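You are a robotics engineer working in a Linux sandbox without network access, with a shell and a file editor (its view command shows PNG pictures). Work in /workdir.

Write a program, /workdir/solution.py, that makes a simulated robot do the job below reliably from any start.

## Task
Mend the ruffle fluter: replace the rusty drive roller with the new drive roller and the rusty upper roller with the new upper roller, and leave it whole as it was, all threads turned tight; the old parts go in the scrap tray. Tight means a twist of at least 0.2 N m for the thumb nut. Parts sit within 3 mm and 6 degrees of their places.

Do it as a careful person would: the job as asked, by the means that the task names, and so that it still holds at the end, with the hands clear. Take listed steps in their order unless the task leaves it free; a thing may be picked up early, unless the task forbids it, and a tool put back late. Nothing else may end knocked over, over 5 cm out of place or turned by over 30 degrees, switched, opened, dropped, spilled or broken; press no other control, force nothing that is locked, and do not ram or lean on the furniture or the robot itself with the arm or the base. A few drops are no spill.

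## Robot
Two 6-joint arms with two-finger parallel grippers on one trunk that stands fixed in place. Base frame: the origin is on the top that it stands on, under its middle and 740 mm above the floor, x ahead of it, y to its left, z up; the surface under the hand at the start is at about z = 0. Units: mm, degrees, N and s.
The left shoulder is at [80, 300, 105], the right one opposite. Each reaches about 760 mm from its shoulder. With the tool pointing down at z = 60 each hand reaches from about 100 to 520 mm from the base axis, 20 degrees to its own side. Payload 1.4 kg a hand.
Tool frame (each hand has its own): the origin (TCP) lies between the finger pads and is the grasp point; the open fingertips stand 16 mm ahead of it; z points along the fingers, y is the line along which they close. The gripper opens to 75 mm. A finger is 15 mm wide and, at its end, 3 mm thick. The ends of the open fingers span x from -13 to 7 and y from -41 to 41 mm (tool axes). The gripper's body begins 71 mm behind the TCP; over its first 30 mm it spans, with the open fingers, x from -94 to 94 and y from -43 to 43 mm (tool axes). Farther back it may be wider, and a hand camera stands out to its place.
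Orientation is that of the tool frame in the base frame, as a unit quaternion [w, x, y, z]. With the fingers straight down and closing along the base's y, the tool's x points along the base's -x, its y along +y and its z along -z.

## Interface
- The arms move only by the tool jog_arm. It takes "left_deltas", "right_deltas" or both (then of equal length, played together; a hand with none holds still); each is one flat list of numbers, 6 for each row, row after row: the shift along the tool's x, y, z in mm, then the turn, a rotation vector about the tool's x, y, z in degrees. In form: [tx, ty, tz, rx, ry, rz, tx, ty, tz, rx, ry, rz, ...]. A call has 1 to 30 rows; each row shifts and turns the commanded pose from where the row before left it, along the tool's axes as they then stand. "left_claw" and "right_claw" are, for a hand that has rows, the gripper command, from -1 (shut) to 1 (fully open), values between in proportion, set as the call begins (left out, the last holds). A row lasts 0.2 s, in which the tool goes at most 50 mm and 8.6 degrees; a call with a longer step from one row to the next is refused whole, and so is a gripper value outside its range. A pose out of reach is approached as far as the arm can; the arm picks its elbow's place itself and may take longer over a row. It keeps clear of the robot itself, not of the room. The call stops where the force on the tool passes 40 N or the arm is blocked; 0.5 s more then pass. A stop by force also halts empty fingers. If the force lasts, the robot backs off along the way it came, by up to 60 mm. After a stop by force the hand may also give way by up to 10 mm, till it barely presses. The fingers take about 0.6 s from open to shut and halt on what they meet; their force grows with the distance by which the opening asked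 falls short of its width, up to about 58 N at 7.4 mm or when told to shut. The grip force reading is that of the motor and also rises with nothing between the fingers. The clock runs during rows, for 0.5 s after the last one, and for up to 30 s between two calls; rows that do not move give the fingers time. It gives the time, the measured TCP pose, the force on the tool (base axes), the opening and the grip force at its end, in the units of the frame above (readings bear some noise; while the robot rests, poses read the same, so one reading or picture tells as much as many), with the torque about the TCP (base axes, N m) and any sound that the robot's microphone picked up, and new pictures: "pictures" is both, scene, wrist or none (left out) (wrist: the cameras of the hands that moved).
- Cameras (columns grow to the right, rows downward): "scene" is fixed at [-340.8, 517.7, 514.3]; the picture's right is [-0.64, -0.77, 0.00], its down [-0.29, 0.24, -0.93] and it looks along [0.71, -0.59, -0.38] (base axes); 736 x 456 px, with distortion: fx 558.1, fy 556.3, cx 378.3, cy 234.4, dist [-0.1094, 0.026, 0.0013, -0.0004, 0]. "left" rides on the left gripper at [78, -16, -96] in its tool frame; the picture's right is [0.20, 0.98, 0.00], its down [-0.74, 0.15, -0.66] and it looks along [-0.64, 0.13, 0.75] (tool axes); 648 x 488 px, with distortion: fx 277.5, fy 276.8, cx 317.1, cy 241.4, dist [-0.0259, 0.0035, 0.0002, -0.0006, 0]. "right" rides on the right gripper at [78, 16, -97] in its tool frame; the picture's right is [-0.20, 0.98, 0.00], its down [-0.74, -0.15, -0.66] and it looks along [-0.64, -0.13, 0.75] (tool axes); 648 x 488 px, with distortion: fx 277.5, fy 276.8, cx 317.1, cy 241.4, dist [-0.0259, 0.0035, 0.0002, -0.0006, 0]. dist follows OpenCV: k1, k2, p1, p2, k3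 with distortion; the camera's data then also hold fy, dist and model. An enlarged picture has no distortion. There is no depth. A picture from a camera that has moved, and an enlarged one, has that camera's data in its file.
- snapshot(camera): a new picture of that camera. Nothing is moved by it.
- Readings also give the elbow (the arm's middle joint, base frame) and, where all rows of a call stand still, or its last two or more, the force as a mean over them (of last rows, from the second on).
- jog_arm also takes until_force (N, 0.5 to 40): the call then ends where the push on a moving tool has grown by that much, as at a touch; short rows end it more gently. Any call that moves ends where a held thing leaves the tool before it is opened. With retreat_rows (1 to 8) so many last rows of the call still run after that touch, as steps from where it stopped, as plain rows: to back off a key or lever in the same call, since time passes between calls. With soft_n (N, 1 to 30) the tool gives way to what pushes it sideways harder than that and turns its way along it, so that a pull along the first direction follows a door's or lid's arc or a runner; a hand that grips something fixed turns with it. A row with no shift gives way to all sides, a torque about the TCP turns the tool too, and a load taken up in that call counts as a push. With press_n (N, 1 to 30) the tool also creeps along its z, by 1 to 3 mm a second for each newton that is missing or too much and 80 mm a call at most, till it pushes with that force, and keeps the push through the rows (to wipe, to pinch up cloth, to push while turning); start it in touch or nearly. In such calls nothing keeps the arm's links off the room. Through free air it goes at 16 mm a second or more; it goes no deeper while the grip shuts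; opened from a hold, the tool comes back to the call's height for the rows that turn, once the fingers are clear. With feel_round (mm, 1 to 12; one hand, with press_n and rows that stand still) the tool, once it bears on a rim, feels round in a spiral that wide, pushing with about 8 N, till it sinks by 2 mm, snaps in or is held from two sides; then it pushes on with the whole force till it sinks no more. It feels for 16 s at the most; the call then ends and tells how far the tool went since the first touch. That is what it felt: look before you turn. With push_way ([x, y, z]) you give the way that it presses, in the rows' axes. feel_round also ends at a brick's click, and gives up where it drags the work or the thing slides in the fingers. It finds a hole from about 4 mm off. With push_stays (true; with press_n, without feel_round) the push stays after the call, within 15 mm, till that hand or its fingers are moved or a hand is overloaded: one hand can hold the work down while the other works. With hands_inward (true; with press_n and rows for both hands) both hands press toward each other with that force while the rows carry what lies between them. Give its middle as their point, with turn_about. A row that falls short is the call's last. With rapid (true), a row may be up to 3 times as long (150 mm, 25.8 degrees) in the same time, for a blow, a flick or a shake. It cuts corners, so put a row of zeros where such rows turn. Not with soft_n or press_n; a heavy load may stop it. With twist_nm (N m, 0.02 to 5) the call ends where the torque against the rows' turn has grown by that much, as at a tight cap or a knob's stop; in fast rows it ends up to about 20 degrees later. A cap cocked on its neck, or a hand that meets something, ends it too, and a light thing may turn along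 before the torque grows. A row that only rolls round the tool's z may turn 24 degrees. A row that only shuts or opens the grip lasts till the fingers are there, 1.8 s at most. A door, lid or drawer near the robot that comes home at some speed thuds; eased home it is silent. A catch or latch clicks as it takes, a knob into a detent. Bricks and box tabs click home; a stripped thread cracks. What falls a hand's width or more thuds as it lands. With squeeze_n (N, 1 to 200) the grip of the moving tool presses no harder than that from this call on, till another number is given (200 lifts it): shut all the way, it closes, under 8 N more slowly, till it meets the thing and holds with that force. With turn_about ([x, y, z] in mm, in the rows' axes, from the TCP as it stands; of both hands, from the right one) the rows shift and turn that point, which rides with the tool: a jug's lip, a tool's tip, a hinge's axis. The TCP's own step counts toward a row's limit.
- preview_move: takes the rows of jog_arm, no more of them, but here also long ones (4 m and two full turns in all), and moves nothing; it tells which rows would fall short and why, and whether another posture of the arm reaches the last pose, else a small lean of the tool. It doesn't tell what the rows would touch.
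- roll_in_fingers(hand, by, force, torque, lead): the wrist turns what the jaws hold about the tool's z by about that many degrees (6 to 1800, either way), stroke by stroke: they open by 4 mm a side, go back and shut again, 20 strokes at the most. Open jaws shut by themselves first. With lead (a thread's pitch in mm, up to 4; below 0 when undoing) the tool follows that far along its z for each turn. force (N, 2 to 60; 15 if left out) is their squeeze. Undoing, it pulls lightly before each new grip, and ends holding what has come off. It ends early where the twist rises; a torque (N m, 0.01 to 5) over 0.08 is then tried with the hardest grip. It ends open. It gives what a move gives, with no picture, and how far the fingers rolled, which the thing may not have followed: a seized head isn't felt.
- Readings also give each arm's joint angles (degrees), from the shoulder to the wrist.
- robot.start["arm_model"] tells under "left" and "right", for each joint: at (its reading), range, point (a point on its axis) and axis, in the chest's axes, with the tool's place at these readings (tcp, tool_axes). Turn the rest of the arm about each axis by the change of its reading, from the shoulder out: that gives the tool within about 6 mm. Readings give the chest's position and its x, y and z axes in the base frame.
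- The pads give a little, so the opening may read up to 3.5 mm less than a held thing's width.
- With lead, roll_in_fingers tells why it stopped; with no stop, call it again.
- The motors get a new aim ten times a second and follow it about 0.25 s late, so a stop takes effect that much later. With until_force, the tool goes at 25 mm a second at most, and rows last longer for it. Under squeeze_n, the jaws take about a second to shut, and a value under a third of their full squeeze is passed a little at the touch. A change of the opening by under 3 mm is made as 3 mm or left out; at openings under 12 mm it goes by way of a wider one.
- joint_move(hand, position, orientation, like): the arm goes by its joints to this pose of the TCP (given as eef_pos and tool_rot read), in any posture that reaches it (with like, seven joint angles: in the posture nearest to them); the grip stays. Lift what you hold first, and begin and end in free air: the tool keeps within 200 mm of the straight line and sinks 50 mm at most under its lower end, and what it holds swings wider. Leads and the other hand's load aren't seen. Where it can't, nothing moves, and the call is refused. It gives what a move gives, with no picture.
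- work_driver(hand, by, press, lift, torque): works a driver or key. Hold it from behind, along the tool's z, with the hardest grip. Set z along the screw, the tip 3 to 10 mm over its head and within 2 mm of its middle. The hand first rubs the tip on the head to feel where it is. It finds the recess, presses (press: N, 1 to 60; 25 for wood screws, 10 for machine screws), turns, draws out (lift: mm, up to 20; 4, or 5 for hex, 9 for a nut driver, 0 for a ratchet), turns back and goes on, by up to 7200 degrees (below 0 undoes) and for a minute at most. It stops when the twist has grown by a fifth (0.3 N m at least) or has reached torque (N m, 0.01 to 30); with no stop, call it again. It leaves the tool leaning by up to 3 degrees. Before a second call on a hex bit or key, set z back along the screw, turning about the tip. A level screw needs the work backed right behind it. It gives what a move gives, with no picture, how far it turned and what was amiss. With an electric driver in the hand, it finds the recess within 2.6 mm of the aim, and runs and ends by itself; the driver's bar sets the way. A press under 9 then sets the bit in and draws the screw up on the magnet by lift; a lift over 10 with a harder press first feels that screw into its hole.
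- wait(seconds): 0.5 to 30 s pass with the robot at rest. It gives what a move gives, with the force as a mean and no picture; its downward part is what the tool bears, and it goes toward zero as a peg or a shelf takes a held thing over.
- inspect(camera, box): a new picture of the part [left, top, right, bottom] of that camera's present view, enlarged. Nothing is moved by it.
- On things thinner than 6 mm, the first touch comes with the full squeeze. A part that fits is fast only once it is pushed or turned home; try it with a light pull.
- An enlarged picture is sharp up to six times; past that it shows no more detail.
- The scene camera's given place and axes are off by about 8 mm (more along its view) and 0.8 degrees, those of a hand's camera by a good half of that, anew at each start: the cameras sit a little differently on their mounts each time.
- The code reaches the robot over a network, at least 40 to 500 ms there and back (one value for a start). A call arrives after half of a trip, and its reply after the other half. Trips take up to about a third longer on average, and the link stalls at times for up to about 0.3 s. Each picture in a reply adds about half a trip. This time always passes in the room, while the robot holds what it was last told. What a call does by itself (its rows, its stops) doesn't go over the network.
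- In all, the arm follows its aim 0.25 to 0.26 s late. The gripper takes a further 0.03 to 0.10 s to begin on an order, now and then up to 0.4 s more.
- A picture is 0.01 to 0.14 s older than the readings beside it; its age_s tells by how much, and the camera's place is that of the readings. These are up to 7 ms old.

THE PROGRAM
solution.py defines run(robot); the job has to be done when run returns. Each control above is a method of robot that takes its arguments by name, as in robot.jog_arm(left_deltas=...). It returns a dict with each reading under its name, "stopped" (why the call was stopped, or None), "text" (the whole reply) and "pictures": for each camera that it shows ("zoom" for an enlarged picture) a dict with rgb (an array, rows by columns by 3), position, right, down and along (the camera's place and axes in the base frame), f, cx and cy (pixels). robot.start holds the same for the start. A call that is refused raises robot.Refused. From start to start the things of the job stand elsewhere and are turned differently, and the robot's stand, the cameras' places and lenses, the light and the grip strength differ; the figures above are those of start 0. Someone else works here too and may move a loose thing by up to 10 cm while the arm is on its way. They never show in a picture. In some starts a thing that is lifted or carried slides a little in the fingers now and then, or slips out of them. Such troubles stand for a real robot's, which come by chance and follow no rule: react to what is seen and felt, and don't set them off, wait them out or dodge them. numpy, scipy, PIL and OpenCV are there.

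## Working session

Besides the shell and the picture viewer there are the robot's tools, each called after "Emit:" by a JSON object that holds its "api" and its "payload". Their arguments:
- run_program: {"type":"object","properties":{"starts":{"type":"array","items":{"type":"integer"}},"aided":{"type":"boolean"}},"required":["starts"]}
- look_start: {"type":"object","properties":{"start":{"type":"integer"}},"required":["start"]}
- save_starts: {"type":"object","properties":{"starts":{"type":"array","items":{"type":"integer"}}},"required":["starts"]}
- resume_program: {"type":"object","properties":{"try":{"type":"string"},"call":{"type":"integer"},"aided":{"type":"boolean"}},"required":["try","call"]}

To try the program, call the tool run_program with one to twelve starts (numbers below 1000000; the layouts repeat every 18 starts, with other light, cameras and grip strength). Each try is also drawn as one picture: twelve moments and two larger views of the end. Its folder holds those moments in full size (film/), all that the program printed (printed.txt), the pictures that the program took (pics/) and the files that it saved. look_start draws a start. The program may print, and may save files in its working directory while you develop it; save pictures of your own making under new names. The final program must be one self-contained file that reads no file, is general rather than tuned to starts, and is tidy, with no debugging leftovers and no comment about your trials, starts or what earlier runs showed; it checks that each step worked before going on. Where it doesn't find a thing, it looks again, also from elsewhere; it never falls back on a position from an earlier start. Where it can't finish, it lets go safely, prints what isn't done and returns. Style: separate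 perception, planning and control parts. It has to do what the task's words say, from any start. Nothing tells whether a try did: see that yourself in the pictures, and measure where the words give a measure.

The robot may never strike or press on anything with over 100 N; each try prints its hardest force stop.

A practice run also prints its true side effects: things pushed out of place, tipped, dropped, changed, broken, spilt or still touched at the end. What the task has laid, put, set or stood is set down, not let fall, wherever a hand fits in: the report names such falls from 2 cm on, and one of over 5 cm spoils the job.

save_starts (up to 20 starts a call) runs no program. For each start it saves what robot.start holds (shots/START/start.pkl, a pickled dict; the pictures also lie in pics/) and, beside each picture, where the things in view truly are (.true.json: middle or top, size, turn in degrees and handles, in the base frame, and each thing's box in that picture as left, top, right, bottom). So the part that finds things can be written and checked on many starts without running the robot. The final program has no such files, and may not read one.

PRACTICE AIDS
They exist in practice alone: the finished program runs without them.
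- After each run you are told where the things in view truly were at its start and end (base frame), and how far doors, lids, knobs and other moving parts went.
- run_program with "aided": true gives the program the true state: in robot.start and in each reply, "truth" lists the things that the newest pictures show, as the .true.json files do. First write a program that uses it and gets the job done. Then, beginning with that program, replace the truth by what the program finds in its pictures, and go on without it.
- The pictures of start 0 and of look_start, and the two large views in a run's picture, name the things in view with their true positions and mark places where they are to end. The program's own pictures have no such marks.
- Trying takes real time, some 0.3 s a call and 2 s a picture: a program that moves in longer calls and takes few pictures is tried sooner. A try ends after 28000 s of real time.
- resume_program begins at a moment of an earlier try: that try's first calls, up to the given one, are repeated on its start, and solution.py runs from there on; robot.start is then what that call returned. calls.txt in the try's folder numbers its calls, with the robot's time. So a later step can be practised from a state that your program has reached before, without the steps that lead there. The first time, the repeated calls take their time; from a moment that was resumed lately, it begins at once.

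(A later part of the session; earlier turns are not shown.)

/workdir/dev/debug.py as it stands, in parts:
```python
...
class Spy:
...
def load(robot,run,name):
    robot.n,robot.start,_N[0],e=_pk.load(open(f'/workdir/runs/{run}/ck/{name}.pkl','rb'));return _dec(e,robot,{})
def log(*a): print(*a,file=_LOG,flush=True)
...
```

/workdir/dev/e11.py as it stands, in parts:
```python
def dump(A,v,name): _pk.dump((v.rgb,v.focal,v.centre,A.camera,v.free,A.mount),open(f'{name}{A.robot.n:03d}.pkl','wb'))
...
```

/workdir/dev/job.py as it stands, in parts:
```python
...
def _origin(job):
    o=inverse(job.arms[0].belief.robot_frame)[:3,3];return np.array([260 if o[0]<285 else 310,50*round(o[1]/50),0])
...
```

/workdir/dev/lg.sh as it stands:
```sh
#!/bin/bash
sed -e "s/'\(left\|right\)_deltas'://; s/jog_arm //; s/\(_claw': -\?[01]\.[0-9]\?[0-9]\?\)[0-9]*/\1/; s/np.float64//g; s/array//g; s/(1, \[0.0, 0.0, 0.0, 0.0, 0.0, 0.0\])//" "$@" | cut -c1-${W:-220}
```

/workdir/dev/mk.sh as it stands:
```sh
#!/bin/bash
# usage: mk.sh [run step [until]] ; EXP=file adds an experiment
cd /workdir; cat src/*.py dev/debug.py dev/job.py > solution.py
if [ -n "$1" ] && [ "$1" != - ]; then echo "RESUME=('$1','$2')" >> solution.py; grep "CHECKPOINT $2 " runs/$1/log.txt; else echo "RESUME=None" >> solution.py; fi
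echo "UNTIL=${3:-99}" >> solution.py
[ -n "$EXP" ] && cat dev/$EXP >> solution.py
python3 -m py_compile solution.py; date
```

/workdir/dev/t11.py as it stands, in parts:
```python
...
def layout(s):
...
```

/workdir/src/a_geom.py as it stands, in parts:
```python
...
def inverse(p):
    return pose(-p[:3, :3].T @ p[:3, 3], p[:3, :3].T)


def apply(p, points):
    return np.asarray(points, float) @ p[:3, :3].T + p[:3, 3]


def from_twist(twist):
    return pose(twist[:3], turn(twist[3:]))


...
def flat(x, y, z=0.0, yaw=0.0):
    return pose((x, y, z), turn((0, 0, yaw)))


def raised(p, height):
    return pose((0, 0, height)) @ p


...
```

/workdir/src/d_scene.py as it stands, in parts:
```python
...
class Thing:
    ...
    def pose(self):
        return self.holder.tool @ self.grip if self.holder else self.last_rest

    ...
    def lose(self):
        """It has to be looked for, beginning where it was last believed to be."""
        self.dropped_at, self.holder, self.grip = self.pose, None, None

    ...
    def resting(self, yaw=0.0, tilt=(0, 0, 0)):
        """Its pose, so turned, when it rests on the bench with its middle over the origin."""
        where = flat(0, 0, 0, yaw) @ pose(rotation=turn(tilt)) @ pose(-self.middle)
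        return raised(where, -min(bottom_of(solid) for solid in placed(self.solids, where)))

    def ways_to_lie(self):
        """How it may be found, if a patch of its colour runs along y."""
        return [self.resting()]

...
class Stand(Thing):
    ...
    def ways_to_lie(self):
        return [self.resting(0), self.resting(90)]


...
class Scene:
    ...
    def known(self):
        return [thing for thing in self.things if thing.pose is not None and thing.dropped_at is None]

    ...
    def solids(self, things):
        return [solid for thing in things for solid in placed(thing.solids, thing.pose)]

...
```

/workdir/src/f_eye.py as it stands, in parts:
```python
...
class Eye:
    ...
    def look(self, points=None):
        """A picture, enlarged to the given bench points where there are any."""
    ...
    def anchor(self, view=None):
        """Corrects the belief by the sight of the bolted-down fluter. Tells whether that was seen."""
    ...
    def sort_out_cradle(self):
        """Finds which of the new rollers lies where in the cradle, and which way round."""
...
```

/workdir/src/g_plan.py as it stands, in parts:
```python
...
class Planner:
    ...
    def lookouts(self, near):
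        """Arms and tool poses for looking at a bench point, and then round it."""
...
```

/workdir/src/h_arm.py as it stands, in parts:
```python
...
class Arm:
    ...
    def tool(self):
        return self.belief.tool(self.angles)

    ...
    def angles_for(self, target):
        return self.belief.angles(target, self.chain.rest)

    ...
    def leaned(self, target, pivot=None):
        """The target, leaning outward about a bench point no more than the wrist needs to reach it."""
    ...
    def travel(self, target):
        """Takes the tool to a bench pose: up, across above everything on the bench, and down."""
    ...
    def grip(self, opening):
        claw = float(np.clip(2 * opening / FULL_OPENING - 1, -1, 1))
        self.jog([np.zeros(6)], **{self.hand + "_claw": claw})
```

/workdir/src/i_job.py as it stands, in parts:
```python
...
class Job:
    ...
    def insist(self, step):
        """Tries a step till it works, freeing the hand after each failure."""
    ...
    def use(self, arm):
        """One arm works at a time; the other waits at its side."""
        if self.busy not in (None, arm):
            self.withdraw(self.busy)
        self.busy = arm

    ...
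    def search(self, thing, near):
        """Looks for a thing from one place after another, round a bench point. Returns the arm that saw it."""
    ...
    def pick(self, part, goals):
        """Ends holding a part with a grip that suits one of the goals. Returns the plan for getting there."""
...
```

```bash
cd /workdir && W=165 dev/lg.sh runs/025_start19/log.txt | sed -n '876,905p;1085,1149p' | sed 's/stops so far.*//; s/ M\[.*\] op/ op/' | grep -v "anchor\|f278"
```

```text
  #558 t856.0 { (4, [-4.4, 3.9, -49.6, -0.1, -0.6, -0.0])} -> p[206.8, -163.8, 84.0] F[0.9, 0.1, -4.4] op43.8 g0.0  
  fit160 score 1.00 n58 f1024 d[-3.7  2.2 -0.2 -0.  -0.   0. ] sd[0.5 0.2 1.  0.3 0.3 3. ] 0.1s
  = spot right thumb nut True [-99.5, -119.0, -0.1, 0.0, -0.1, -0.0]  err[-1.5, 0.0, -0.1] tilt0 
  #560 t856.9 {'right_claw': 0.19,  } -> p[207.0, -163.6, 83.9] F[0.5, -0.3, -1.7] op43.8 g0.1  
  #561 t858.5 { (5, [-2.7, 4.2, -58.7, 0.1, 0.6, 0.0])} -> p[205.8, -164.5, 142.9] F[-2.6, -4.6, -4.4] op43.8 g0.0  
>> screw_on right thumb nut
>>> pick right thumb nut ([21.0, -74.0, 95.0, 0.0, 0.0, 0.0])
>>>> reach_for right thumb nut ([21.0, -74.0, 95.0, 0.0, 0.0, 0.0])
  = transfer (right,[-0.1, -0.1, 40.5, -45.8, 171.1, 1.2],[21.0, -74.0, 95.0, 0.0, -0.0, -0.0],True)
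  #562 t859.3 {'right_claw': 0.21,  } -> p[206.1, -164.5, 143.8] F[-1.7, -1.3, -2.3] op46.5 g0.0  
  #563 t860.5 { (3, [4.0, -3.5, 64.7, 1.4, 0.0, 0.7])} -> p[208.6, -161.1, 87.4] F[1.1, 1.1, 2.6] op46.5 g0.1  
  fit161 score 0.98 n58 f1008 d[ 2.2  0.3  0.1  0.1 -0.1 -0. ] sd[0.5 0.2 0.9 0.3 0.4 3. ] 0.1s
  = spot right thumb nut True [-97.8, -119.0, -0.1, 0.0, -0.1, -0.0]  err[0.2, -0.0, -0.1] tilt0 
  #565 t862.0 { (4, [4.5, -3.1, 46.0, 0.2, 0.2, -1.3])} -> p[208.0, -159.6, 40.5] F[0.2, -0.3, 2.8] op46.5 g0.1  
  fit162 score 0.97 n64 f949 d[-0.2  0.  -0.1  0.  -0.   0. ] sd[0.5 0.2 0.7 0.3 0.3 1. ] 0.1s
  = spot right thumb nut True [-98.0, -119.0, -0.1, 0.0, -0.1, -0.0]  err[-0.0, 0.0, -0.1] tilt0 
  #567 t863.0 { (1, [0.9, -1.1, 0.6, -0.2, -0.3, 0.1])} -> p[207.2, -161.4, 37.5] F[3.2, 2.0, 1.2] op46.5 g0.1  
  #568 t864.0 {'right_claw': -1.0,  } -> p[207.1, -161.4, 37.4] F[2.2, 2.0, 1.2] op24.8 g53.3  
>>>> lift right right thumb nut
  #569 t864.9 { (2, [-3.3, 1.4, -20.9, -0.1, -0.5, 0.0])} -> p[205.3, -163.0, 51.5] F[-2.8, -1.3, -3.8] op24.8 g52.6  
>>> seat right right thumb nut [21.0, -74.0, 101.0, 0.0, -0.0, -0.0]
>>>> hover right right thumb nut [21.0, -74.0, 134.0, 0.0, -0.0, -0.0]
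  #570 t868.1 { (13, [-136.1, -18.1, -110.0, -0.2, -0.8, 0.1])} -> p[329.2, -118.5, 175.9] F[2.1, 2.0, 1.9] op24.8 g53.2  
  fit163 score 1.00 n35 f782 d[ 1.5  1.  -0.6  0.6 -1.   0. ] sd[0.6 0.3 1.  0.7 1.  0.6] 0.1s
  = gauge right thumb nut True [23.3, -73.0, 136.7, 0.9, -1.7, 0.4]  err[0.8, -0.2, -2.3] tilt1 grip [-0.3, -0.5, 39.1, 46.7, -172.3, -0.1]
  #572 t869.3 { (2, [2.7, -1.9, 26.1, 0.1, 2.8, 1.4])} -> p[329.5, -119.6, 153.1] F[2.0, 1.2, 2.5] op24.8 g52.9  
  fit165 score 0.97 n35 f795 d[ 0.   0.1 -0.2 -0.1  0.3 -0. ] sd[0.7 0.3 1.  0.7 1.  0.6] 0.1s
  = gauge right thumb nut True [22.7, -74.5, 114.4, -0.2, 0.2, -0.5]  err[1.7, 0.5, -0.6] tilt1 grip [-0.4, -0.4, 39.3, 46.6, -172.0, -0.1]
  #575 t872.0 { (1, [2.9, 3.6, -2.2, -0.1, -1.2, -1.7])} -> p[327.4, -118.8, 145.1] F[2.0, -0.3, -0.9] op24.8 g53.1  
>>> pick right thumb nut ([21.0, -74.0, 95.0, 0.0, 0.0, 0.0])
>>>> reach_for right thumb nut ([21.0, -74.0, 95.0, 0.0, 0.0, 0.0])
  = transfer (right,[-0.1, -0.1, 40.5, -45.8, 171.1, 1.2],[21.0, -74.0, 95.0, -0.0, 0.0, 0.0],True)
  #733 t1005.6 {'right_claw': 0.21,  } -> p[205.4, -164.5, 142.0] F[-1.5, -0.1, -1.9] op46.5 g0.0  
  #734 t1006.8 { (3, [4.2, -3.4, 60.6, -0.1, -2.1, 0.4])} -> p[205.8, -163.4, 86.4] F[1.8, 1.9, 0.7] op46.5 g0.0  
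  fit174 score 0.98 n58 f1001 d[ 1.5  0.5  0.3  0.1 -0.1 -0. ] sd[0.5 0.3 1.  0.4 0.4 3. ] 0.3s
  = spot right thumb nut True [-99.0, -119.5, -0.1, 0.1, -0.1, 0.0]  err[1.0, 2.5, -0.1] tilt0 
  #736 t1008.4 { (4, [5.1, -4.0, 49.5, -0.3, 1.5, -0.4])} -> p[207.2, -166.8, 37.2] F[0.2, 0.6, 2.5] op46.5 g0.0  
  fit175 score 1.00 n64 f944 d[-0.4  0.1 -0.1  0.  -0.   0. ] sd[0.5 0.3 0.7 0.3 0.4 1.1] 0.0s
  = spot right thumb nut True [-99.3, -119.5, -0.1, 0.1, -0.2, 0.0]  err[0.7, 2.5, -0.1] tilt0 
  #738 t1009.4 { (1, [-1.0, 3.0, -1.1, -0.1, -0.2, -0.0])} -> p[205.9, -166.0, 36.6] F[-1.0, -1.7, 1.1] op46.5 g0.2  
  #739 t1010.1 { (1, [-0.8, 2.4, -1.9, -0.0, -0.4, -0.2])} -> p[204.0, -163.4, 37.1] F[1.4, 0.2, 0.2] op46.5 g0.0  
  #740 t1011.1 {'right_claw': -1.0,  } -> p[203.9, -163.2, 37.1] F[1.1, -1.6, 0.2] op24.8 g52.9  
>>>> lift right right thumb nut
  #741 t1012.1 { (2, [-0.2, 0.9, -18.5, -0.0, -0.1, -0.0])} -> p[201.3, -165.0, 51.6] F[0.7, -1.2, -2.4] op24.8 g52.6  
>>> seat right right thumb nut [21.0, -74.0, 101.0, -0.0, 0.0, 0.0]
>>>> hover right right thumb nut [21.0, -74.0, 134.0, -0.0, 0.0, 0.0]
  #742 t1015.3 { (13, [-138.2, -18.1, -102.6, 0.0, 0.6, 0.2])} -> p[327.2, -117.9, 172.7] F[-2.9, -0.7, -0.1] op24.8 g53.0  
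  fit176 score 1.00 n35 f792 d[ 1.4  0.5  0.   0.5 -1.  -0. ] sd[0.6 0.3 1.  0.7 0.9 0.6] 0.1s
  = gauge right thumb nut True [22.0, -71.8, 135.1, 0.6, -1.0, 0.4]  err[1.7, 0.0, -1.9] tilt0 grip [-0.9, -0.5, 38.7, 45.8, -172.6, -0.6]
  #744 t1016.4 { (2, [2.9, -2.9, 18.2, -0.0, 1.1, 0.9])} -> p[328.1, -119.6, 155.0] F[2.6, 2.5, 2.1] op24.8 g53.0  
  fit178 score 1.00 n35 f796 d[ 0.  -0.  -0.1 -0.   0.1 -0. ] sd[0.7 0.3 1.  0.7 1.1 0.6] 0.2s
  = gauge right thumb nut True [22.0, -73.7, 117.3, 0.1, 0.2, -0.0]  err[1.1, 0.3, -1.7] tilt1 grip [-0.9, -0.6, 38.8, 45.8, -172.5, -0.5]
  #747 t1019.1 { (1, [2.1, 1.7, -1.6, 0.6, -1.2, -0.3])} -> p[326.2, -119.3, 149.1] F[3.6, 1.8, 1.1] op24.8 g53.2  
>>>> lower right right thumb nut [21.0, -74.0, 101.0, -0.0, 0.0, 0.0]
  #748 t1020.3 { (3, [0.9, -0.0, 10.2, 0.3, -0.3, -0.3])} -> p[325.7, -118.8, 143.6] F[0.2, 0.8, 1.9] op24.8 g53.4  
  #749 t1021.5 { (3, [0.3, 0.3, 12.5, -0.7, 1.3, -0.4])} -> p[325.7, -118.7, 142.6] F[4.2, 1.6, 10.5] op24.8 g52.9  
>>>> feel_for right right thumb nut [21.0, -74.0, 101.0, -0.0, 0.0, 0.0]
  #750 t1022.2 { (1, [0.2, -0.2, 3.0, 0.0, -0.0, 0.0])} -> p[325.5, -119.2, 142.3] F[4.0, 2.4, 13.1] op24.8 g52.9  
  #751 t1023.0 { (1, [1.3, 0.6, -0.0, -0.0, 0.0, 0.0])} -> p[325.1, -118.8, 142.4] F[3.8, 1.3, 11.5] op24.8 g52.8  
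  #752 t1023.8 { (1, [1.3, 0.6, -0.0, -0.0, 0.0, 0.0])} -> p[324.7, -118.8, 142.7] F[2.9, 1.6, 10.9] op24.8 g52.8  
  #753 t1024.5 { (1, [-1.2, -1.1, 0.0, 0.0, -0.0, -0.0])} -> p[325.0, -119.3, 142.5] F[0.6, 0.3, 9.1] op24.8 g53.2  
  #754 t1025.3 { (1, [-1.3, -0.9, 0.0, 0.0, -0.0, -0.0])} -> p[325.5, -119.8, 142.3] F[-1.4, -1.1, 7.8] op24.8 g53.2  
  #755 t1026.1 { (1, [-1.1, -1.0, -0.0, 0.0, -0.0, -0.0])} -> p[325.6, -120.0, 142.3] F[-2.2, -1.3, 6.4] op24.8 g53.4  
  #756 t1026.9 { (1, [-1.1, -1.0, 0.0, 0.0, -0.0, -0.0])} -> p[326.0, -120.2, 142.2] F[-3.8, -2.4, 6.9] op24.8 g53.4  
  #757 t1027.6 { (1, [-1.7, 1.6, 0.2, -0.0, 0.0, 0.0])} -> p[326.2, -119.5, 142.2] F[-4.5, -2.2, 5.3] op24.8 g53.3  
  #758 t1028.4 { (1, [-1.5, 1.3, 0.2, -0.0, 0.0, 0.0])} -> p[326.1, -119.2, 142.1] F[-4.4, -2.8, 5.4] op24.8 g52.9  
  #759 t1029.2 { (1, [-1.5, 1.4, 0.2, -0.0, 0.0, 0.0])} -> p[325.8, -118.2, 142.2] F[-3.5, -3.1, 5.0] op24.8 g53.1  
  #760 t1029.9 { (1, [-1.5, 0.9, 0.1, -0.0, 0.0, 0.0])} -> p[325.8, -118.0, 142.1] F[-3.6, -3.8, 5.3] op24.8 g53.1  
  #761 t1030.7 { (1, [0.5, 1.9, 0.1, -0.0, 0.0, 0.0])} -> p[325.6, -117.7, 142.2] F[-2.9, -3.1, 6.2] op24.8 g52.9  
  #762 t1031.5 { (1, [0.7, 1.8, 0.1, -0.0, 0.0, 0.0])} -> p[325.3, -117.4, 142.2] F[1.9, -2.7, 10.4] op24.8 g52.4  
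  #763 t1032.2 { (1, [0.8, 1.3, 0.0, -0.0, 0.0, 0.0])} -> p[325.3, -117.4, 142.2] F[0.0, -1.4, 8.7] op24.8 g52.9  
  #764 t1033.0 { (1, [0.8, 1.3, 0.0, -0.0, 0.0, 0.0])} -> p[325.0, -116.9, 142.2] F[0.4, -2.7, 8.1] op24.8 g52.9  
  #765 t1033.8 { (1, [2.4, -0.2, -0.1, 0.0, -0.0, -0.0])} -> p[324.8, -117.0, 142.3] F[3.2, 0.1, 11.1] op24.8 g53.5  
  #766 t1034.6 { (1, [2.5, -0.3, -0.1, 0.0, -0.0, -0.0])} -> p[324.3, -117.1, 142.1] F[4.2, -0.1, 10.9] op24.8 g53.4  
  #767 t1035.3 { (1, [2.5, -0.4, -0.1, 0.0, -0.0, -0.0])} -> p[324.0, -117.3, 142.3] F[4.6, 0.2, 11.9] op24.8 g53.1  
  #768 t1036.1 { (1, [2.5, -0.3, -0.1, 0.0, -0.0, -0.0])} -> p[323.6, -117.7, 142.7] F[4.4, 0.4, 12.0] op24.8 g53.1  
  #769 t1036.9 { (1, [1.6, -1.9, -0.2, 0.0, -0.0, -0.0])} -> p[323.6, -118.0, 142.7] F[3.2, 0.7, 12.4] op24.8 g53.1  
  #770 t1037.7 { (1, [1.6, -1.9, -0.2, 0.0, -0.0, -0.0])} -> p[323.4, -118.2, 142.7] F[3.5, 1.9, 11.2] op24.8 g53.1  
  #771 t1038.4 { (1, [1.7, -1.9, -0.2, 0.0, -0.0, -0.0])} -> p[324.1, -119.7, 142.4] F[3.2, 1.3, 13.9] op24.8 g53.3  
  #772 t1039.2 { (1, [1.8, -1.7, -0.2, 0.0, -0.0, -0.0])} -> p[324.0, -120.1, 142.5] F[1.9, 2.9, 11.9] op24.8 g52.9  
  #773 t1040.0 { (1, [0.3, -2.5, -0.2, 0.0, -0.0, -0.0])} -> p[324.4, -120.5, 142.4] F[2.1, 2.5, 10.6] op24.8 g53.1  
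  #774 t1040.7 { (1, [-0.0, -2.6, -0.1, 0.0, -0.0, -0.0])} -> p[324.6, -120.9, 142.5] F[1.5, 2.8, 11.0] op24.8 g53.0  
  #775 t1041.5 { (1, [0.1, -2.6, -0.1, 0.0, -0.0, -0.0])} -> p[325.0, -121.6, 142.5] F[2.5, 2.8, 11.5] op24.8 g53.0  
  #776 t1042.3 { (1, [0.1, -2.5, -0.1, 0.0, -0.0, -0.0])} -> p[325.5, -122.4, 142.9] F[2.9, 3.9, 11.7] op24.8 g53.0  
  = seat right thumb nut None [21.4, -74.4, 104.3, 2.5, -2.7, 0.7]  err[2.6, -0.2, -2.7] tilt3 grip [-0.9, -0.6, 38.8, 45.8, -172.5, -0.5]
>>> screw_down right right thumb nut [-0.1, -0.1, 40.5, -45.8, 171.1, 1.2]
  #777 t1045.1 {'rapid': True, 'twist_nm': 0.2,  (7, [-10.8, 9.5, -13.6, 2.5, -1.3, 90.9])} -> p[328.7, -117.9, 146.9] F[5.4, 3.5, 7.0] op24.8 g
>>>> regrip right right thumb nut [20.9, -74.1, 135.5, -46.9, 170.8, 1.2] -90.7 90 False
  #778 t1046.1 {'right_claw': 0.18,  } -> p[328.1, -118.6, 145.2] F[1.3, 0.1, 2.2] op44.8 g0.0  heard: thud
  #779 t1049.3 {'rapid': True,  (13, [6.4, 8.4, -1.6, -10.1, 0.1, -181.4])} -> p[326.8, -118.2, 139.7] F[2.9, 1.6, 0.3] op44.8 g0.0  
  #780 t1050.0 { (1, [-2.6, -1.8, 0.0, 0.2, -0.2, -0.3])} -> p[325.5, -115.9, 139.7] F[1.0, 0.3, -1.0] op44.8 g0.0  
  #781 t1051.2 {'right_claw': -1.0,  } -> p[325.7, -115.8, 139.8] F[3.2, 2.2, 0.4] op0.0 g40.0  
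!! check_held the right thumb nut is not in the hand call 781
```

```bash
cd /workdir && python3 - <<'E'
import re,glob,numpy as np
for key in('thumb nut','new drive','new upper','yoke'):
  print(key)
  for f in sorted(glob.glob('runs/025_*/log.txt')):
    L=[]
    for l in open(f):
        m=re.search(r'= gauge (.*) True \[(.*?)\]  err\[(.*?)\]',l)
        if m and key in m[1]:
            p=np.array(eval(m[2]));e=np.array(eval(m[3]))
            if abs(p[0])<30 and abs(p[1])<90 and p[2]<122 and np.abs(e).max()<9: L.append(e)
    if L: print('  ',f[9:16],' '.join(str(e.tolist()).replace(' ','') for e in L[:6]))
E
grep -c feel_for runs/025_*/log.txt | tr '\n' ' '; W=165 dev/lg.sh runs/025_start25/log.txt | sed -n '940,962p' | sed 's/stops so far.*//; s/ M\[.*\] op/ op/' | grep -v "anchor\|f278"
```

```text
thumb nut
   start19 [-1.0,-0.5,1.2] [1.7,0.5,-0.6] [1.5,0.4,-1.5] [1.2,0.4,-1.9] [1.9,0.3,-1.0] [1.1,0.3,-1.7]
   start20 [-0.2,-0.3,-0.3] [-0.3,0.2,-0.2]
   start21 [-0.9,-0.1,0.9] [-3.0,1.2,3.3] [1.2,0.7,0.1] [0.9,0.8,0.9] [1.5,1.0,0.6]
   start22 [-0.9,0.4,0.2] [0.9,0.9,-1.5] [0.6,0.4,0.1]
   start23 [-0.6,-0.0,-0.1] [0.9,0.5,-1.7]
   start24 [-0.1,0.2,0.1] [1.4,1.0,-0.7]
   start25 [-1.1,0.9,0.5] [-0.9,1.3,0.2] [1.4,0.3,-0.8] [0.5,1.2,0.7]
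   start26 [-0.5,-0.0,1.0] [0.4,0.7,-0.3]
   start28 [-0.4,1.1,-0.2]
   start30 [0.3,0.3,-0.1] [1.5,-0.5,-1.7] [1.0,0.4,-0.9]
   start34 [-1.0,-0.0,0.7]
new drive
   start19 [0.4,0.4,1.0]
   start20 [0.6,0.5,-0.6]
   start21 [0.6,0.4,-0.1]
   start22 [0.9,1.0,-0.2]
   start23 [0.7,1.0,0.1]
   start24 [0.3,0.1,0.1] [0.4,-0.8,-0.1]
   start25 [0.6,0.3,-0.1]
   start28 [-0.2,0.4,0.7]
   start30 [-0.1,0.3,0.3]
   start34 [0.2,0.2,-1.1]
new upper
   start19 [0.3,0.4,1.5]
   start20 [-1.0,-0.1,2.6]
   start21 [-0.1,0.7,0.0]
   start22 [0.5,-0.4,-0.7]
   start23 [-1.1,0.1,3.3]
   start24 [0.4,0.3,0.6]
   start25 [-0.1,-0.1,0.3]
   start26 [0.2,1.5,0.3]
   start28 [0.2,-0.5,-0.1]
   start30 [0.1,-0.7,-0.3]
   start34 [-0.1,-0.0,0.8]
yoke
   start19 [0.7,-0.7,0.4]
   start20 [0.2,0.0,-1.1]
   start21 [2.0,0.2,-1.5]
   start22 [1.4,0.8,-3.2]
   start23 [0.5,-1.3,0.1]
   start24 [1.4,0.4,-4.3]
   start25 [-0.4,-0.8,-0.9]
   start26 [0.6,-0.6,0.8]
   start28 [1.6,-0.1,-2.5]
   start30 [0.9,0.5,-2.6]
   start34 [1.0,0.0,-0.2]
runs/025_start19/log.txt:7 runs/025_start20/log.txt:4 runs/025_start21/log.txt:5 runs/025_start22/log.txt:2 runs/025_start23/log.txt:5 runs/025_start24/log.txt:4 runs/025_start25/log.txt:2 runs/025_start26/log.txt:1 runs/025_start27/log.txt:0 runs/025_start28/log.txt:1 runs/025_start30/log.txt:3 runs/025_start34/log.txt:0   #637 t1025.7 { (2, [-1.6, -3.9, -15.6, -0.0, 0.0, 0.1])} -> p[284.2, -74.9, 138.9] F[-2.5, -4.9, -14.2] op24.5 g51.3  
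  #638 t1026.4 { (1, [3.5, 0.6, 16.8, -1.2, 0.1, 0.8])} -> p[285.7, -74.5, 138.4] F[0.7, 0.2, 0.2] op24.5 g51.4  
>>>>> regrip right right thumb nut [19.8, -74.0, 135.5, -67.4, 162.4, 0.7] 90 -90 True
  #639 t1027.4 {'right_claw': 0.18,  } -> p[285.8, -74.6, 138.3] F[0.2, 1.0, 0.1] op44.5 g0.1  
  #640 t1030.6 {'rapid': True,  (13, [20.3, -4.1, -2.6, 14.0, 5.5, 179.8])} -> p[280.3, -77.3, 138.7] F[0.9, 1.7, 0.2] op44.5 g0.1  
  fit157 score 0.77 n66 f1084 d[ 0.   0.  -0.  -0.2  0.2  0. ] sd[0.2 0.3 0.6 1.1 0.7 0.2] 0.2s
  = spot right thumb nut True [21.0, -74.0, 99.8, -2.4, 0.8, 15.1]  err[0.1, 0.7, -0.2] tilt0 
  #643 t1032.8 { (1, [-1.8, -0.4, 0.0, 0.1, -0.1, 0.5])} -> p[280.0, -78.1, 139.0] F[4.6, 3.7, 1.9] op44.5 g0.2  
  #644 t1033.6 { (1, [-1.5, 0.3, 0.1, -0.1, -0.0, 0.2])} -> p[281.8, -79.9, 138.7] F[1.1, 2.2, 1.0] op44.5 g0.1  
  #645 t1034.6 {'right_claw': -1.0,  } -> p[282.7, -78.9, 138.7] F[1.0, 1.4, -0.1] op24.5 g51.1  
  #646 t1037.8 {'rapid': True,  (13, [1.4, 14.4, -1.2, -14.3, -3.9, -181.2])} -> p[283.3, -72.7, 139.4] F[4.6, 3.7, 4.0] op24.8 g50.9  
>>>>> pulls_off right
  #647 t1038.8 { (2, [-1.7, -4.3, -15.6, 0.0, -0.0, 0.3])} -> p[283.1, -73.6, 140.2] F[-5.1, -6.8, -15.2] op24.5 g51.0  
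  #648 t1039.5 { (1, [1.4, 0.5, 16.3, -1.8, -0.6, 0.9])} -> p[284.8, -73.2, 139.4] F[-1.4, -0.3, -0.6] op24.5 g51.4  
>>>>> regrip right right thumb nut [19.8, -74.0, 135.5, -67.4, 162.4, 0.7] 90 -90 False
  #649 t1040.5 {'right_claw': 0.18,  } -> p[284.7, -73.3, 139.5] F[-1.2, -0.8, -1.4] op44.5 g0.1  
  #650 t1043.7 {'rapid': True,  (13, [22.4, -3.2, -1.9, 14.5, 6.2, 179.6])} -> p[281.5, -78.7, 139.2] F[5.1, 4.4, 2.2] op44.5 g0.0  
  #651 t1044.7 {'right_claw': -1.0,  } -> p[281.8, -78.1, 139.3] F[1.4, 2.4, -0.1] op24.5 g50.7  
  #652 t1048.0 {'rapid': True,  (13, [-0.7, 14.6, -0.8, -14.3, -4.0, -180.7])} -> p[284.0, -73.5, 139.8] F[4.8, 5.9, 3.0] op24.8 g50.5  
>>>>> pulls_off right
  #653 t1049.0 { (2, [-1.5, -4.5, -14.4, 0.0, 0.0, 0.3])} -> p[283.4, -73.6, 153.8] F[-3.7, -6.5, -4.6] op16.0 g0.2  
!! check_held the right thumb nut is not in the hand call 653
```

```bash
cd /workdir && W=175 dev/lg.sh runs/025_start21/log.txt | sed -n '538,600p' | sed 's/stops so far.*//; s/ M\[.*\] op/ op/' | grep -v "anchor\|f278" | head -48; grep -h "heard" runs/025*/log.txt | sed 's/.*heard/heard/' | sort | uniq -c
```

```text
  fit92 score 0.86 n189 f352 d[-0.3  0.1 -0.1  0.1 -0.1 -0.1] sd[0.1 0.1 0.3 0.2 0.2 0.1] 0.9s
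  = spot yoke True [-118.2, 15.8, -0.0, 0.2, -0.2, -0.3]  err[0.7, -0.2, -0.0] tilt0 
  #352 t560.6 { (1, [-1.3, 1.4, -0.4, -0.1, -0.5, 0.9])} -> p[185.8, -12.0, 25.1] F[0.7, 0.1, 0.7] op35.6 g0.0  
  #353 t561.6 {'right_claw': -1.0,  } -> p[186.3, -11.7, 23.8] F[0.5, 2.0, 3.2] op15.4 g55.4  
>>>> lift right yoke
  #354 t562.6 { (2, [-5.0, -2.0, -21.8, 0.4, -0.5, -0.0])} -> p[185.8, -14.1, 33.9] F[-1.8, -2.8, -4.6] op15.4 g55.9  
>>> seat right yoke [0.0, 0.0, 89.0, 0.0, 0.0, 0.0]
>>>> hover right yoke [0.0, 0.0, 134.0, 0.0, 0.0, 0.0]
  #355 t565.6 { (13, [7.7, -129.1, -116.3, 1.7, 0.5, -0.8])} -> p[249.2, -19.9, 186.2] F[0.4, -0.2, -0.1] op0.0 g44.1 stopped in row 9 (right hand): the 
!! hover a part slipped from the right hand call 355
>> free_hand
  #356 t566.4 { } -> p[249.2, -19.9, 186.2] F[-0.7, 0.2, 0.8] op0.0 g43.5  
  #357 t567.4 { (2, [-2.4, -0.1, -27.1, 2.9, -3.5, -0.2])} -> p[247.7, -20.7, 206.9] F[3.1, 4.4, 3.5] op0.0 g43.5  
  #358 t568.6 {'right_claw': 0.19,  } -> p[248.1, -21.0, 207.0] F[0.0, 1.5, -0.4] op45.5 g0.1  
  #359 t569.4 { (1, [0.6, 0.4, 0.8, -0.1, 0.2, 0.0])} -> p[248.1, -21.0, 207.1] F[0.4, 1.9, -1.9] op45.5 g0.0  
>> fit yoke
>>>> search yoke [-58.4, 11.3, 174.0]
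  #360 t570.4 {'right_claw': 1.0,  } -> p[247.7, -21.2, 207.3] F[-1.0, -1.2, -2.0] op75.0 g0.0  
  #361 t573.0 { (10, [47.4, -1.9, 8.2, 3.1, 0.2, 35.0])} -> p[238.2, -63.8, 193.3] F[1.5, 2.8, 2.6] op75.0 g0.1  
  fit94 score 0.91 n246 f604 d[14.4  2.2 -0.6  0.6  0.  -3.6] sd[0.1 0.2 0.7 0.4 0.4 0.1] 0.3s
  fit95 score 0.14 n225 f328 d[ 47.3 -10.2   4.1   5.3   0.4 -20. ] sd[4.  6.  3.2 2.3 4.7 2.8] 0.9s
  fit96 score 0.08 n207 f464 d[66.   5.   8.8  3.9  1.5 -6.1] sd[4.1 4.8 3.6 3.7 2.2 4.2] 0.8s
  fit97 score 0.91 n246 f558 d[  0.3 -15.4  -0.3   0.7   0.   -0.6] sd[0.1 0.2 0.7 0.4 0.4 0.1] 0.5s
  = sight yoke True [-103.8, 17.8, -0.5, 0.8, -0.1, -3.9]  err[0.2, 0.7, -0.6] tilt0 
>>> pick yoke ([0.0, 0.0, 89.0, 0.0, 0.0, 0.0])
>>>> reach_for yoke ([0.0, 0.0, 89.0, 0.0, 0.0, 0.0])
  = transfer (right,[-0.0, -0.5, 24.5, -124.7, 124.7, 5.4],[0.0, 0.0, 89.0, 0.0, 0.0, 0.0],True)
  #367 t578.2 {'right_claw': -0.04,  } -> p[238.2, -63.9, 193.1] F[1.6, 0.2, 0.9] op36.1 g0.0  
  #368 t581.3 { (12, [-11.3, 62.4, 132.8, -5.2, 3.1, -30.6])} -> p[201.9, -12.0, 71.1] F[0.7, 0.4, 1.9] op36.1 g0.1  
  fit98 score 0.91 n198 f418 d[-0.2  1.9  0.1  0.2 -0.6 -0.1] sd[0.2 0.2 0.6 0.3 0.4 0.1] 0.4s
  = spot yoke True [-103.9, 19.5, -0.5, 0.9, -0.7, -4.0]  err[-0.0, 2.4, -0.5] tilt0 
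  #370 t583.0 { (4, [6.9, 2.9, 44.3, 1.3, 0.1, 0.6])} -> p[198.7, -9.7, 24.6] F[0.4, -0.6, 2.0] op36.1 g0.1  
  fit99 score 0.85 n192 f351 d[ 0.6  0.7 -1.   0.1 -1.   0.1] sd[0.2 0.2 0.4 0.3 0.4 0.2] 0.6s
  = spot yoke True [-103.4, 20.0, -1.4, 1.0, -1.6, -3.9]  err[0.3, 2.8, -1.4] tilt0 
  #372 t584.2 { (1, [-1.3, -2.0, 0.3, 0.9, -0.1, -0.2])} -> p[200.4, -9.7, 24.0] F[1.4, 2.5, 1.9] op36.1 g0.0  
  #373 t585.2 {'right_claw': -1.0,  } -> p[200.7, -9.3, 23.8] F[2.1, -0.3, 2.7] op15.4 g55.9  
>>>> lift right yoke
  #374 t586.2 { (2, [-5.5, -2.4, -24.0, 0.3, -0.8, 0.0])} -> p[200.0, -12.2, 34.7] F[0.1, -1.0, -3.0] op15.4 g56.1  
>>> seat right yoke [0.0, 0.0, 89.0, 0.0, 0.0, 0.0]
>>>> hover right yoke [0.0, 0.0, 134.0, 0.0, 0.0, 0.0]
  #375 t589.5 { (13, [2.0, -118.7, -113.3, -0.8, 1.3, -3.9])} -> p[312.2, -33.4, 157.3] F[4.6, 6.5, 2.5] op15.4 g55.6  
  fit100 score 0.86 n105 f342 d[ 1.   0.7  0.3 -0.1  0.1  0.2] sd[0.3 0.3 0.6 0.4 0.4 0.3] 0.4s
  = gauge yoke True [3.0, -0.3, 132.4, -0.2, 0.0, 0.1]  err[-0.0, -0.2, -1.6] tilt2 grip [0.9, -0.9, 23.6, 124.4, -125.2, -5.2]
  #377 t590.8 { (2, [1.0, 6.2, 17.3, -0.0, -0.2, 0.4])} -> p[308.5, -33.6, 140.9] F[6.9, 6.2, 2.4] op15.4 g55.9  
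  fit102 score 0.89 n106 f341 d[ 0.2  0.2 -0.2 -0.1 -0.1 -0.2] sd[0.3 0.3 0.5 0.4 0.4 0.3] 0.1s
  = gauge yoke True [2.1, -1.8, 115.5, -0.0, -0.7, -0.2]  err[2.0, 0.2, -1.5] tilt2 grip [0.7, -1.1, 23.7, 124.6, -125.0, -5.4]
  #380 t592.4 { (1, [-1.2, 1.9, 3.4, -0.7, -0.0, -0.2])} -> p[306.6, -32.3, 138.1] F[0.6, -0.6, -1.6] op15.4 g56.1  
  #381 t593.4 { (1, [0.3, 0.7, 1.0, -0.2, 0.1, -0.2])} -> p[305.8, -31.2, 137.8] F[5.8, 6.5, 1.8] op15.4 g55.7  
      1 heard: thud
      1 heard: thud | stops so far: 1 | stopped in row 9 (right hand): the held thing left the tool; the commanded pose is now the measured one
```

```bash
cd /workdir/dev && cat > t21.py <<'E'
from t11 import *
J,S,o=layout(10);A=J.arms[0];c=A.chain
print(c.low,c.high,c.rest);print(apply(inverse(c.tool),c.points));print(c.axes@c.tool[:3,:3])
nut=from_twist(np.array([-136.2, 88.6, 24.4, 49.7, 122.3, 82.5]));g=from_twist(np.array([-0.0, 7.7, 31.1, 80.2, -80.2, 61.5]))
for h in(0,15,45,100,160): print(h,A.angles_for(raised(nut@g,h)))
E
python3 t21.py; grep -n "#114 " ../runs/025_start19/log.txt | cut -c1-400; python3 - <<'E'
import pickle
for n in (113,114): print(pickle.load(open(f'/workdir/runs/025_start19/rec/{n:04d}.pkl','rb'))[2]['left_joint angles'])
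E
```

```text
[-148.  -88.    2.  -88.    2. -118.] [173. 118. 175.  88. 178. 118.] [ 0.47 25.06 76.12 79.31 89.51  0.61]
[[ 337.23    5.97   54.46]
 [ 317.58    5.38   13.39]
 [ 207.85    2.19 -226.75]
 [ -44.04   -0.63 -240.29]
 [ -83.47   -0.4  -166.23]
 [ -43.98   -0.01 -130.99]]
[[-0.01  0.01  1.  ]
 [-0.01  1.   -0.01]
 [-0.01  1.   -0.01]
 [-0.01  1.   -0.01]
 [-1.   -0.01 -0.  ]
 [-0.   -0.   -1.  ]]
0 [  35.06  -17.86  145.9    58.79   53.52 -101.43]
15 [  35.06  -19.48  143.26   63.06   53.52 -101.43]
45 [  35.06  -21.72  137.54   71.01   53.52 -101.43]
100 [  35.06  -23.02  125.74   84.11   53.52 -101.43]
160 [  35.06  -21.24  110.9    97.18   53.52 -101.43]
186:  #114 t194.2 jog_arm {'rapid': True, 'left_deltas': (13, [1.4, 15.2, 0.9, 27.0, -0.8, 179.0])} -> p[289.2, 28.5, 141.9] F[2.2, -4.0, 2.7] M[0.08, 0.04, 0.0] op44.8 g0.0  left hand out of reach, approached as far as the arm can: row 1 (row 1: joint 4 at its end (1 is at the shoulder); short by 4.0 mm and 15.0 degrees)
[46.2, 23.7, 0.0, 71.3, 89.6, 97.3, 88.6]
[46.2, 23.7, 0.0, 71.3, 89.6, 97.3, 88.6]
```

```bash
cd /workdir && cp -r src src_v3 && cat > dev/x6.py <<'E'
def run(robot):
    R=Spy(robot);job=Job(R);_JOB[0]=job;S=job.scene
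    job.insist(job.find_fluter)
    job.search(S.cradle,(0,280));a=job.search(S.cradle,S.cradle.centre);a.eye.sort_out_cradle()
    rng=np.random.default_rng(int(abs(robot.start['left_eef_pos'][2])*1000))
    for part,xy in((S.new_upper,(-110,rng.uniform(-60,20))),(S.new_drive,(rng.uniform(-60,0),rng.uniform(90,200)))):
        plan=job.pick(part,[part.resting()]if 0 else [flat(-120,60)@part.ways_to_lie()[0]]);arm=plan.arm
        arm.travel(arm.leaned(flat(*xy,0,rng.uniform(-30,30))@pose((0,0,175-arm.tool[2,3]))@flat(*-arm.tool[:2,3])@arm.tool))
        arm.grip(60);R.wait(seconds=3);part.lose();log('DROPPED',part.name,[t for t in R.truth if t['name']==part.name])
        for k,(arm,tool) in enumerate(job.planner.lookouts(xy)):
            if k in(0,1,2,3,4):
                job.use(arm);arm.grip(75);arm.travel(tool);v=arm.eye.look();arm.eye.anchor(v)
                _os.makedirs('views',exist_ok=True)
                _pk.dump(dict(rgb=v.rgb,f=v.focal,c=v.centre,free=v.free,camera=arm.eye.camera,origin=_origin(job),truth=R.truth,known=[tuple(s) for s in S.solids(S.known())]),open(f'views/{R.n:04d}.pkl','wb'))
E
EXP=x6.py dev/mk.sh -
```

```text
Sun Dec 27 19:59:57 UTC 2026
```

Emit:
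{"api": "run_program", "payload": {"starts": [20,22,23,24], "aided": true}}

```text
start 20: the program ran to its end; ended at 193 s after 83 calls; force stops 0; side effects: none; picture: runs/026_start20/film.png
truly, at the start (base frame, mm): new drive roller middle [268.0, 170.0, 35.0], turned -175.0 degrees; new upper roller middle [346.0, 187.0, 35.0], turned -175.0 degrees; fluter yoke middle [310.0, -100.0, 101.0], turned -90.0 degrees; thumb nut middle [331.0, -174.0, 112.0], turned -90.0 degrees; rusty drive roller middle [310.0, -110.0, 52.0], turned 179.0 degrees; rusty upper roller middle [310.0, -100.0, 80.0], turned -177.0 degrees; scrap tray top [310.0, -390.0, 4.0], turned -90.0 degrees; scrap tray middle [310.0, -390.0, 15.0], turned -90.0 degrees; roller cradle middle [306.0, 184.0, 19.0], turned -85.0 degrees; leaflet middle [593.0, -181.0, 133.0], turned -97.0 degrees; fabric remnant middle [345.0, 510.0, 15.0], turned -88.0 degrees; fabric remnant middle [625.0, 510.0, 15.0], turned -91.0 degrees; notions box middle [80.0, 572.0, 60.0], turned 0.0 degrees; fabric remnant middle [345.0, -710.0, 15.0], turned -93.0 degrees
truly, at the end (base frame, mm): new drive roller middle [280.0, 41.0, 18.0], turned 80.0 degrees; new upper roller middle [194.0, -145.0, 14.0], turned 168.0 degrees; fluter yoke middle [310.0, -100.0, 101.0], turned -90.0 degrees; thumb nut middle [289.0, -26.0, 112.0], turned -90.0 degrees; thumb nut middle [331.0, -174.0, 112.0], turned -90.0 degrees; rusty drive roller middle [310.0, -110.0, 52.0], turned 179.0 degrees; rusty upper roller middle [310.0, -100.0, 80.0], turned -176.0 degrees; scrap tray top [310.0, -390.0, 4.0], turned -90.0 degrees; fabric remnant middle [345.0, 510.0, 15.0], turned -88.0 degrees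; roller cradle middle [304.0, 185.0, 19.0], turned -85.0 degrees; notions box middle [80.0, 572.0, 60.0], turned 0.0 degrees; leaflet middle [593.0, -181.0, 133.0], turned -97.0 degrees; scrap tray middle [310.0, -390.0, 15.0], turned -90.0 degrees; fabric remnant middle [625.0, 510.0, 15.0], turned -91.0 degrees

start 22: the program crashed; ended at 72 s after 35 calls; force stops 0; side effects: fluter idler is still touched; picture: runs/026_start22/film.png
truly, at the start (base frame, mm): new drive roller middle [353.0, 344.0, 35.0], turned 171.0 degrees; new upper roller middle [434.0, 341.0, 35.0], turned 171.0 degrees; fluter yoke middle [310.0, 50.0, 101.0], turned -90.0 degrees; thumb nut middle [289.0, 124.0, 112.0], turned -90.0 degrees; thumb nut middle [331.0, -24.0, 112.0], turned -90.0 degrees; rusty drive roller middle [310.0, 40.0, 52.0], turned 179.0 degrees; rusty upper roller middle [310.0, 50.0, 80.0], turned -177.0 degrees; scrap tray top [310.0, -240.0, 4.0], turned -90.0 degrees; roller cradle middle [393.0, 348.0, 19.0], turned -99.0 degrees; scrap tray middle [310.0, -240.0, 15.0], turned -90.0 degrees; fabric remnant middle [345.0, -560.0, 15.0], turned -93.0 degrees; leaflet middle [616.0, -63.0, 133.0], turned -83.0 degrees; fabric remnant middle [625.0, -560.0, 15.0], turned -87.0 degrees; fabric remnant middle [345.0, 660.0, 15.0], turned -88.0 degrees; fabric remnant middle [625.0, 660.0, 15.0], turned -91.0 degrees
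truly, at the end (base frame, mm): new drive roller middle [353.0, 344.0, 35.0], turned 171.0 degrees; new upper roller middle [431.0, 342.0, 45.0], turned 172.0 degrees; fluter yoke middle [310.0, 50.0, 101.0], turned -90.0 degrees; thumb nut middle [289.0, 124.0, 112.0], turned -90.0 degrees; thumb nut middle [331.0, -24.0, 112.0], turned -90.0 degrees; rusty drive roller middle [310.0, 40.0, 52.0], turned 179.0 degrees; rusty upper roller middle [310.0, 50.0, 80.0], turned -177.0 degrees; scrap tray top [310.0, -240.0, 4.0], turned -90.0 degrees; roller cradle middle [393.0, 348.0, 19.0], turned -99.0 degrees; fabric remnant middle [345.0, -560.0, 15.0], turned -93.0 degrees; scrap tray middle [310.0, -240.0, 15.0], turned -90.0 degrees; notions box middle [80.0, -622.0, 60.0], turned -180.0 degrees; fabric remnant middle [345.0, 660.0, 15.0], turned -88.0 degrees; fabric remnant middle [625.0, 660.0, 15.0], turned -91.0 degrees; fabric remnant middle [625.0, -560.0, 15.0], turned -87.0 degrees; leaflet middle [616.0, -63.0, 133.0], turned -83.0 degrees
Traceback (most recent call last):
  File "solution.py", line 1905, in run
    arm.travel(arm.leaned(flat(*xy,0,rng.uniform(-30,30))@pose((0,0,175-arm.tool[2,3]))@flat(*-arm.tool[:2,3])@arm.tool))
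               ~~~~~~~~~~^^^^^^^^^^^^^^^^^^^^^^^^^^^^^^^^^^^^^^^^^^^^^^^^^^^^^^^^^^^^^^^^^^^^^^^^^^^^^^^^^^^^^^^^^^^^^^^
  File "solution.py", line 1275, in leaned
    raise Trouble("a place is out of reach")
<run_path>.Trouble: a place is out of reach

start 23: the program crashed; ended at 134 s after 59 calls; force stops 0; side effects: none; picture: runs/026_start23/film.png
truly, at the start (base frame, mm): new drive roller middle [223.0, 221.0, 35.0], turned -145.0 degrees; new upper roller middle [284.0, 274.0, 35.0], turned -145.0 degrees; fluter yoke middle [260.0, -50.0, 101.0], turned -90.0 degrees; thumb nut middle [239.0, 24.0, 112.0], turned -90.0 degrees; thumb nut middle [281.0, -124.0, 112.0], turned -90.0 degrees; rusty drive roller middle [260.0, -60.0, 52.0], turned 179.0 degrees; rusty upper roller middle [260.0, -50.0, 80.0], turned -177.0 degrees; scrap tray top [260.0, -340.0, 4.0], turned -90.0 degrees; roller cradle middle [250.0, 251.0, 19.0], turned -55.0 degrees; scrap tray middle [260.0, -340.0, 15.0], turned -90.0 degrees; fabric remnant middle [295.0, 560.0, 15.0], turned -88.0 degrees; leaflet middle [573.0, -31.0, 133.0], turned -104.0 degrees; fabric remnant middle [575.0, 560.0, 15.0], turned -91.0 degrees; fabric remnant middle [295.0, -660.0, 15.0], turned -93.0 degrees; fabric remnant middle [575.0, -660.0, 15.0], turned -87.0 degrees
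truly, at the end (base frame, mm): new drive roller middle [223.0, 221.0, 35.0], turned -145.0 degrees; new upper roller middle [139.0, -109.0, 17.0], turned 68.0 degrees; fluter yoke middle [260.0, -50.0, 101.0], turned -90.0 degrees; thumb nut middle [281.0, -124.0, 112.0], turned -90.0 degrees; rusty drive roller middle [260.0, -60.0, 52.0], turned 179.0 degrees; rusty upper roller middle [260.0, -50.0, 80.0], turned -177.0 degrees; scrap tray top [260.0, -340.0, 4.0], turned -90.0 degrees; scrap tray middle [260.0, -340.0, 15.0], turned -90.0 degrees; fabric remnant middle [295.0, -660.0, 15.0], turned -93.0 degrees; roller cradle middle [250.0, 251.0, 19.0], turned -55.0 degrees; notions box middle [30.0, -722.0, 60.0], turned -180.0 degrees; leaflet middle [573.0, -31.0, 133.0], turned -104.0 degrees; fabric remnant middle [575.0, -660.0, 15.0], turned -87.0 degrees
Traceback (most recent call last):
  File "solution.py", line 1904, in run
    plan=job.pick(part,[part.resting()]if 0 else [flat(-120,60)@part.ways_to_lie()[0]]);arm=plan.arm
  File "solution.py", line 1860, in g
    try: o=f(self,*a,**k)
           ~^^^^^^^^^^^^^
  File "solution.py", line 1531, in pick
    plan = self.reach_for(part, goals)
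  File "solution.py", line 1860, in g
    try: o=f(self,*a,**k)
           ~^^^^^^^^^^^^^
  File "solution.py", line 1511, in reach_for
    plan = self.planner.transfer(part, goals)
  File "solution.py", line 1860, in g
    try: o=f(self,*a,**k)
           ~^^^^^^^^^^^^^
  File "solution.py", line 1082, in transfer
    plan = self._route(part, goals, leeway)
  File "solution.py", line 1111, in _route
    stations += [[where] for where in self.resting_places(part)]
                                      ~~~~~~~~~~~~~~~~~~~^^^^^^
  File "solution.py", line 1155, in resting_places
    poses += self.tray_places(part)
             ~~~~~~~~~~~~~~~~^^^^^^
  File "solution.py", line 1161, in tray_places
    along = tray.pose @ (HALF_TURN if abs(yaw_of(tray.pose)) > 90 else np.eye(4)) @ flat(0, 0, 4, -15)
                                          ~~~~~~^^^^^^^^^^^
  File "solution.py", line 74, in yaw_of
    return np.degrees(np.arctan2(-p[0, 1], p[1, 1]))
                                  ~^^^^^^
TypeError: 'NoneType' object is not subscriptable

start 24: the program ran to its end; ended at 191 s after 87 calls; force stops 0; side effects: none; picture: runs/026_start24/film.png
truly, at the start (base frame, mm): new drive roller middle [290.0, 249.0, 35.0], turned -167.0 degrees; new upper roller middle [366.0, 277.0, 35.0], turned -167.0 degrees; fluter yoke middle [310.0, 0.0, 101.0], turned -90.0 degrees; thumb nut middle [289.0, 74.0, 112.0], turned -90.0 degrees; thumb nut middle [331.0, -74.0, 112.0], turned -90.0 degrees; rusty drive roller middle [310.0, -10.0, 52.0], turned 179.0 degrees; rusty upper roller middle [310.0, 0.0, 80.0], turned -177.0 degrees; scrap tray top [310.0, -290.0, 4.0], turned -90.0 degrees; roller cradle middle [326.0, 268.0, 19.0], turned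 -77.0 degrees; scrap tray middle [310.0, -290.0, 15.0], turned -90.0 degrees; leaflet middle [559.0, 47.0, 133.0], turned -95.0 degrees; fabric remnant middle [345.0, 610.0, 15.0], turned -88.0 degrees; fabric remnant middle [345.0, -610.0, 15.0], turned -93.0 degrees; fabric remnant middle [625.0, 610.0, 15.0], turned -91.0 degrees; fabric remnant middle [625.0, -610.0, 15.0], turned -87.0 degrees
truly, at the end (base frame, mm): new drive roller middle [256.0, 159.0, 18.0], turned 52.0 degrees; new upper roller middle [201.0, -30.0, 14.0], turned -144.0 degrees; fluter yoke middle [310.0, 0.0, 101.0], turned -90.0 degrees; thumb nut middle [289.0, 74.0, 112.0], turned -90.0 degrees; thumb nut middle [331.0, -74.0, 112.0], turned -90.0 degrees; rusty drive roller middle [310.0, -10.0, 52.0], turned 180.0 degrees; rusty upper roller middle [310.0, 0.0, 80.0], turned -176.0 degrees; scrap tray top [310.0, -290.0, 4.0], turned -90.0 degrees; scrap tray middle [310.0, -290.0, 15.0], turned -90.0 degrees; roller cradle middle [332.0, 273.0, 19.0], turned -76.0 degrees; fabric remnant middle [345.0, -610.0, 15.0], turned -93.0 degrees; leaflet middle [559.0, 47.0, 133.0], turned -95.0 degrees; notions box middle [80.0, -672.0, 60.0], turned -180.0 degrees; fabric remnant middle [625.0, -610.0, 15.0], turned -87.0 degrees
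```

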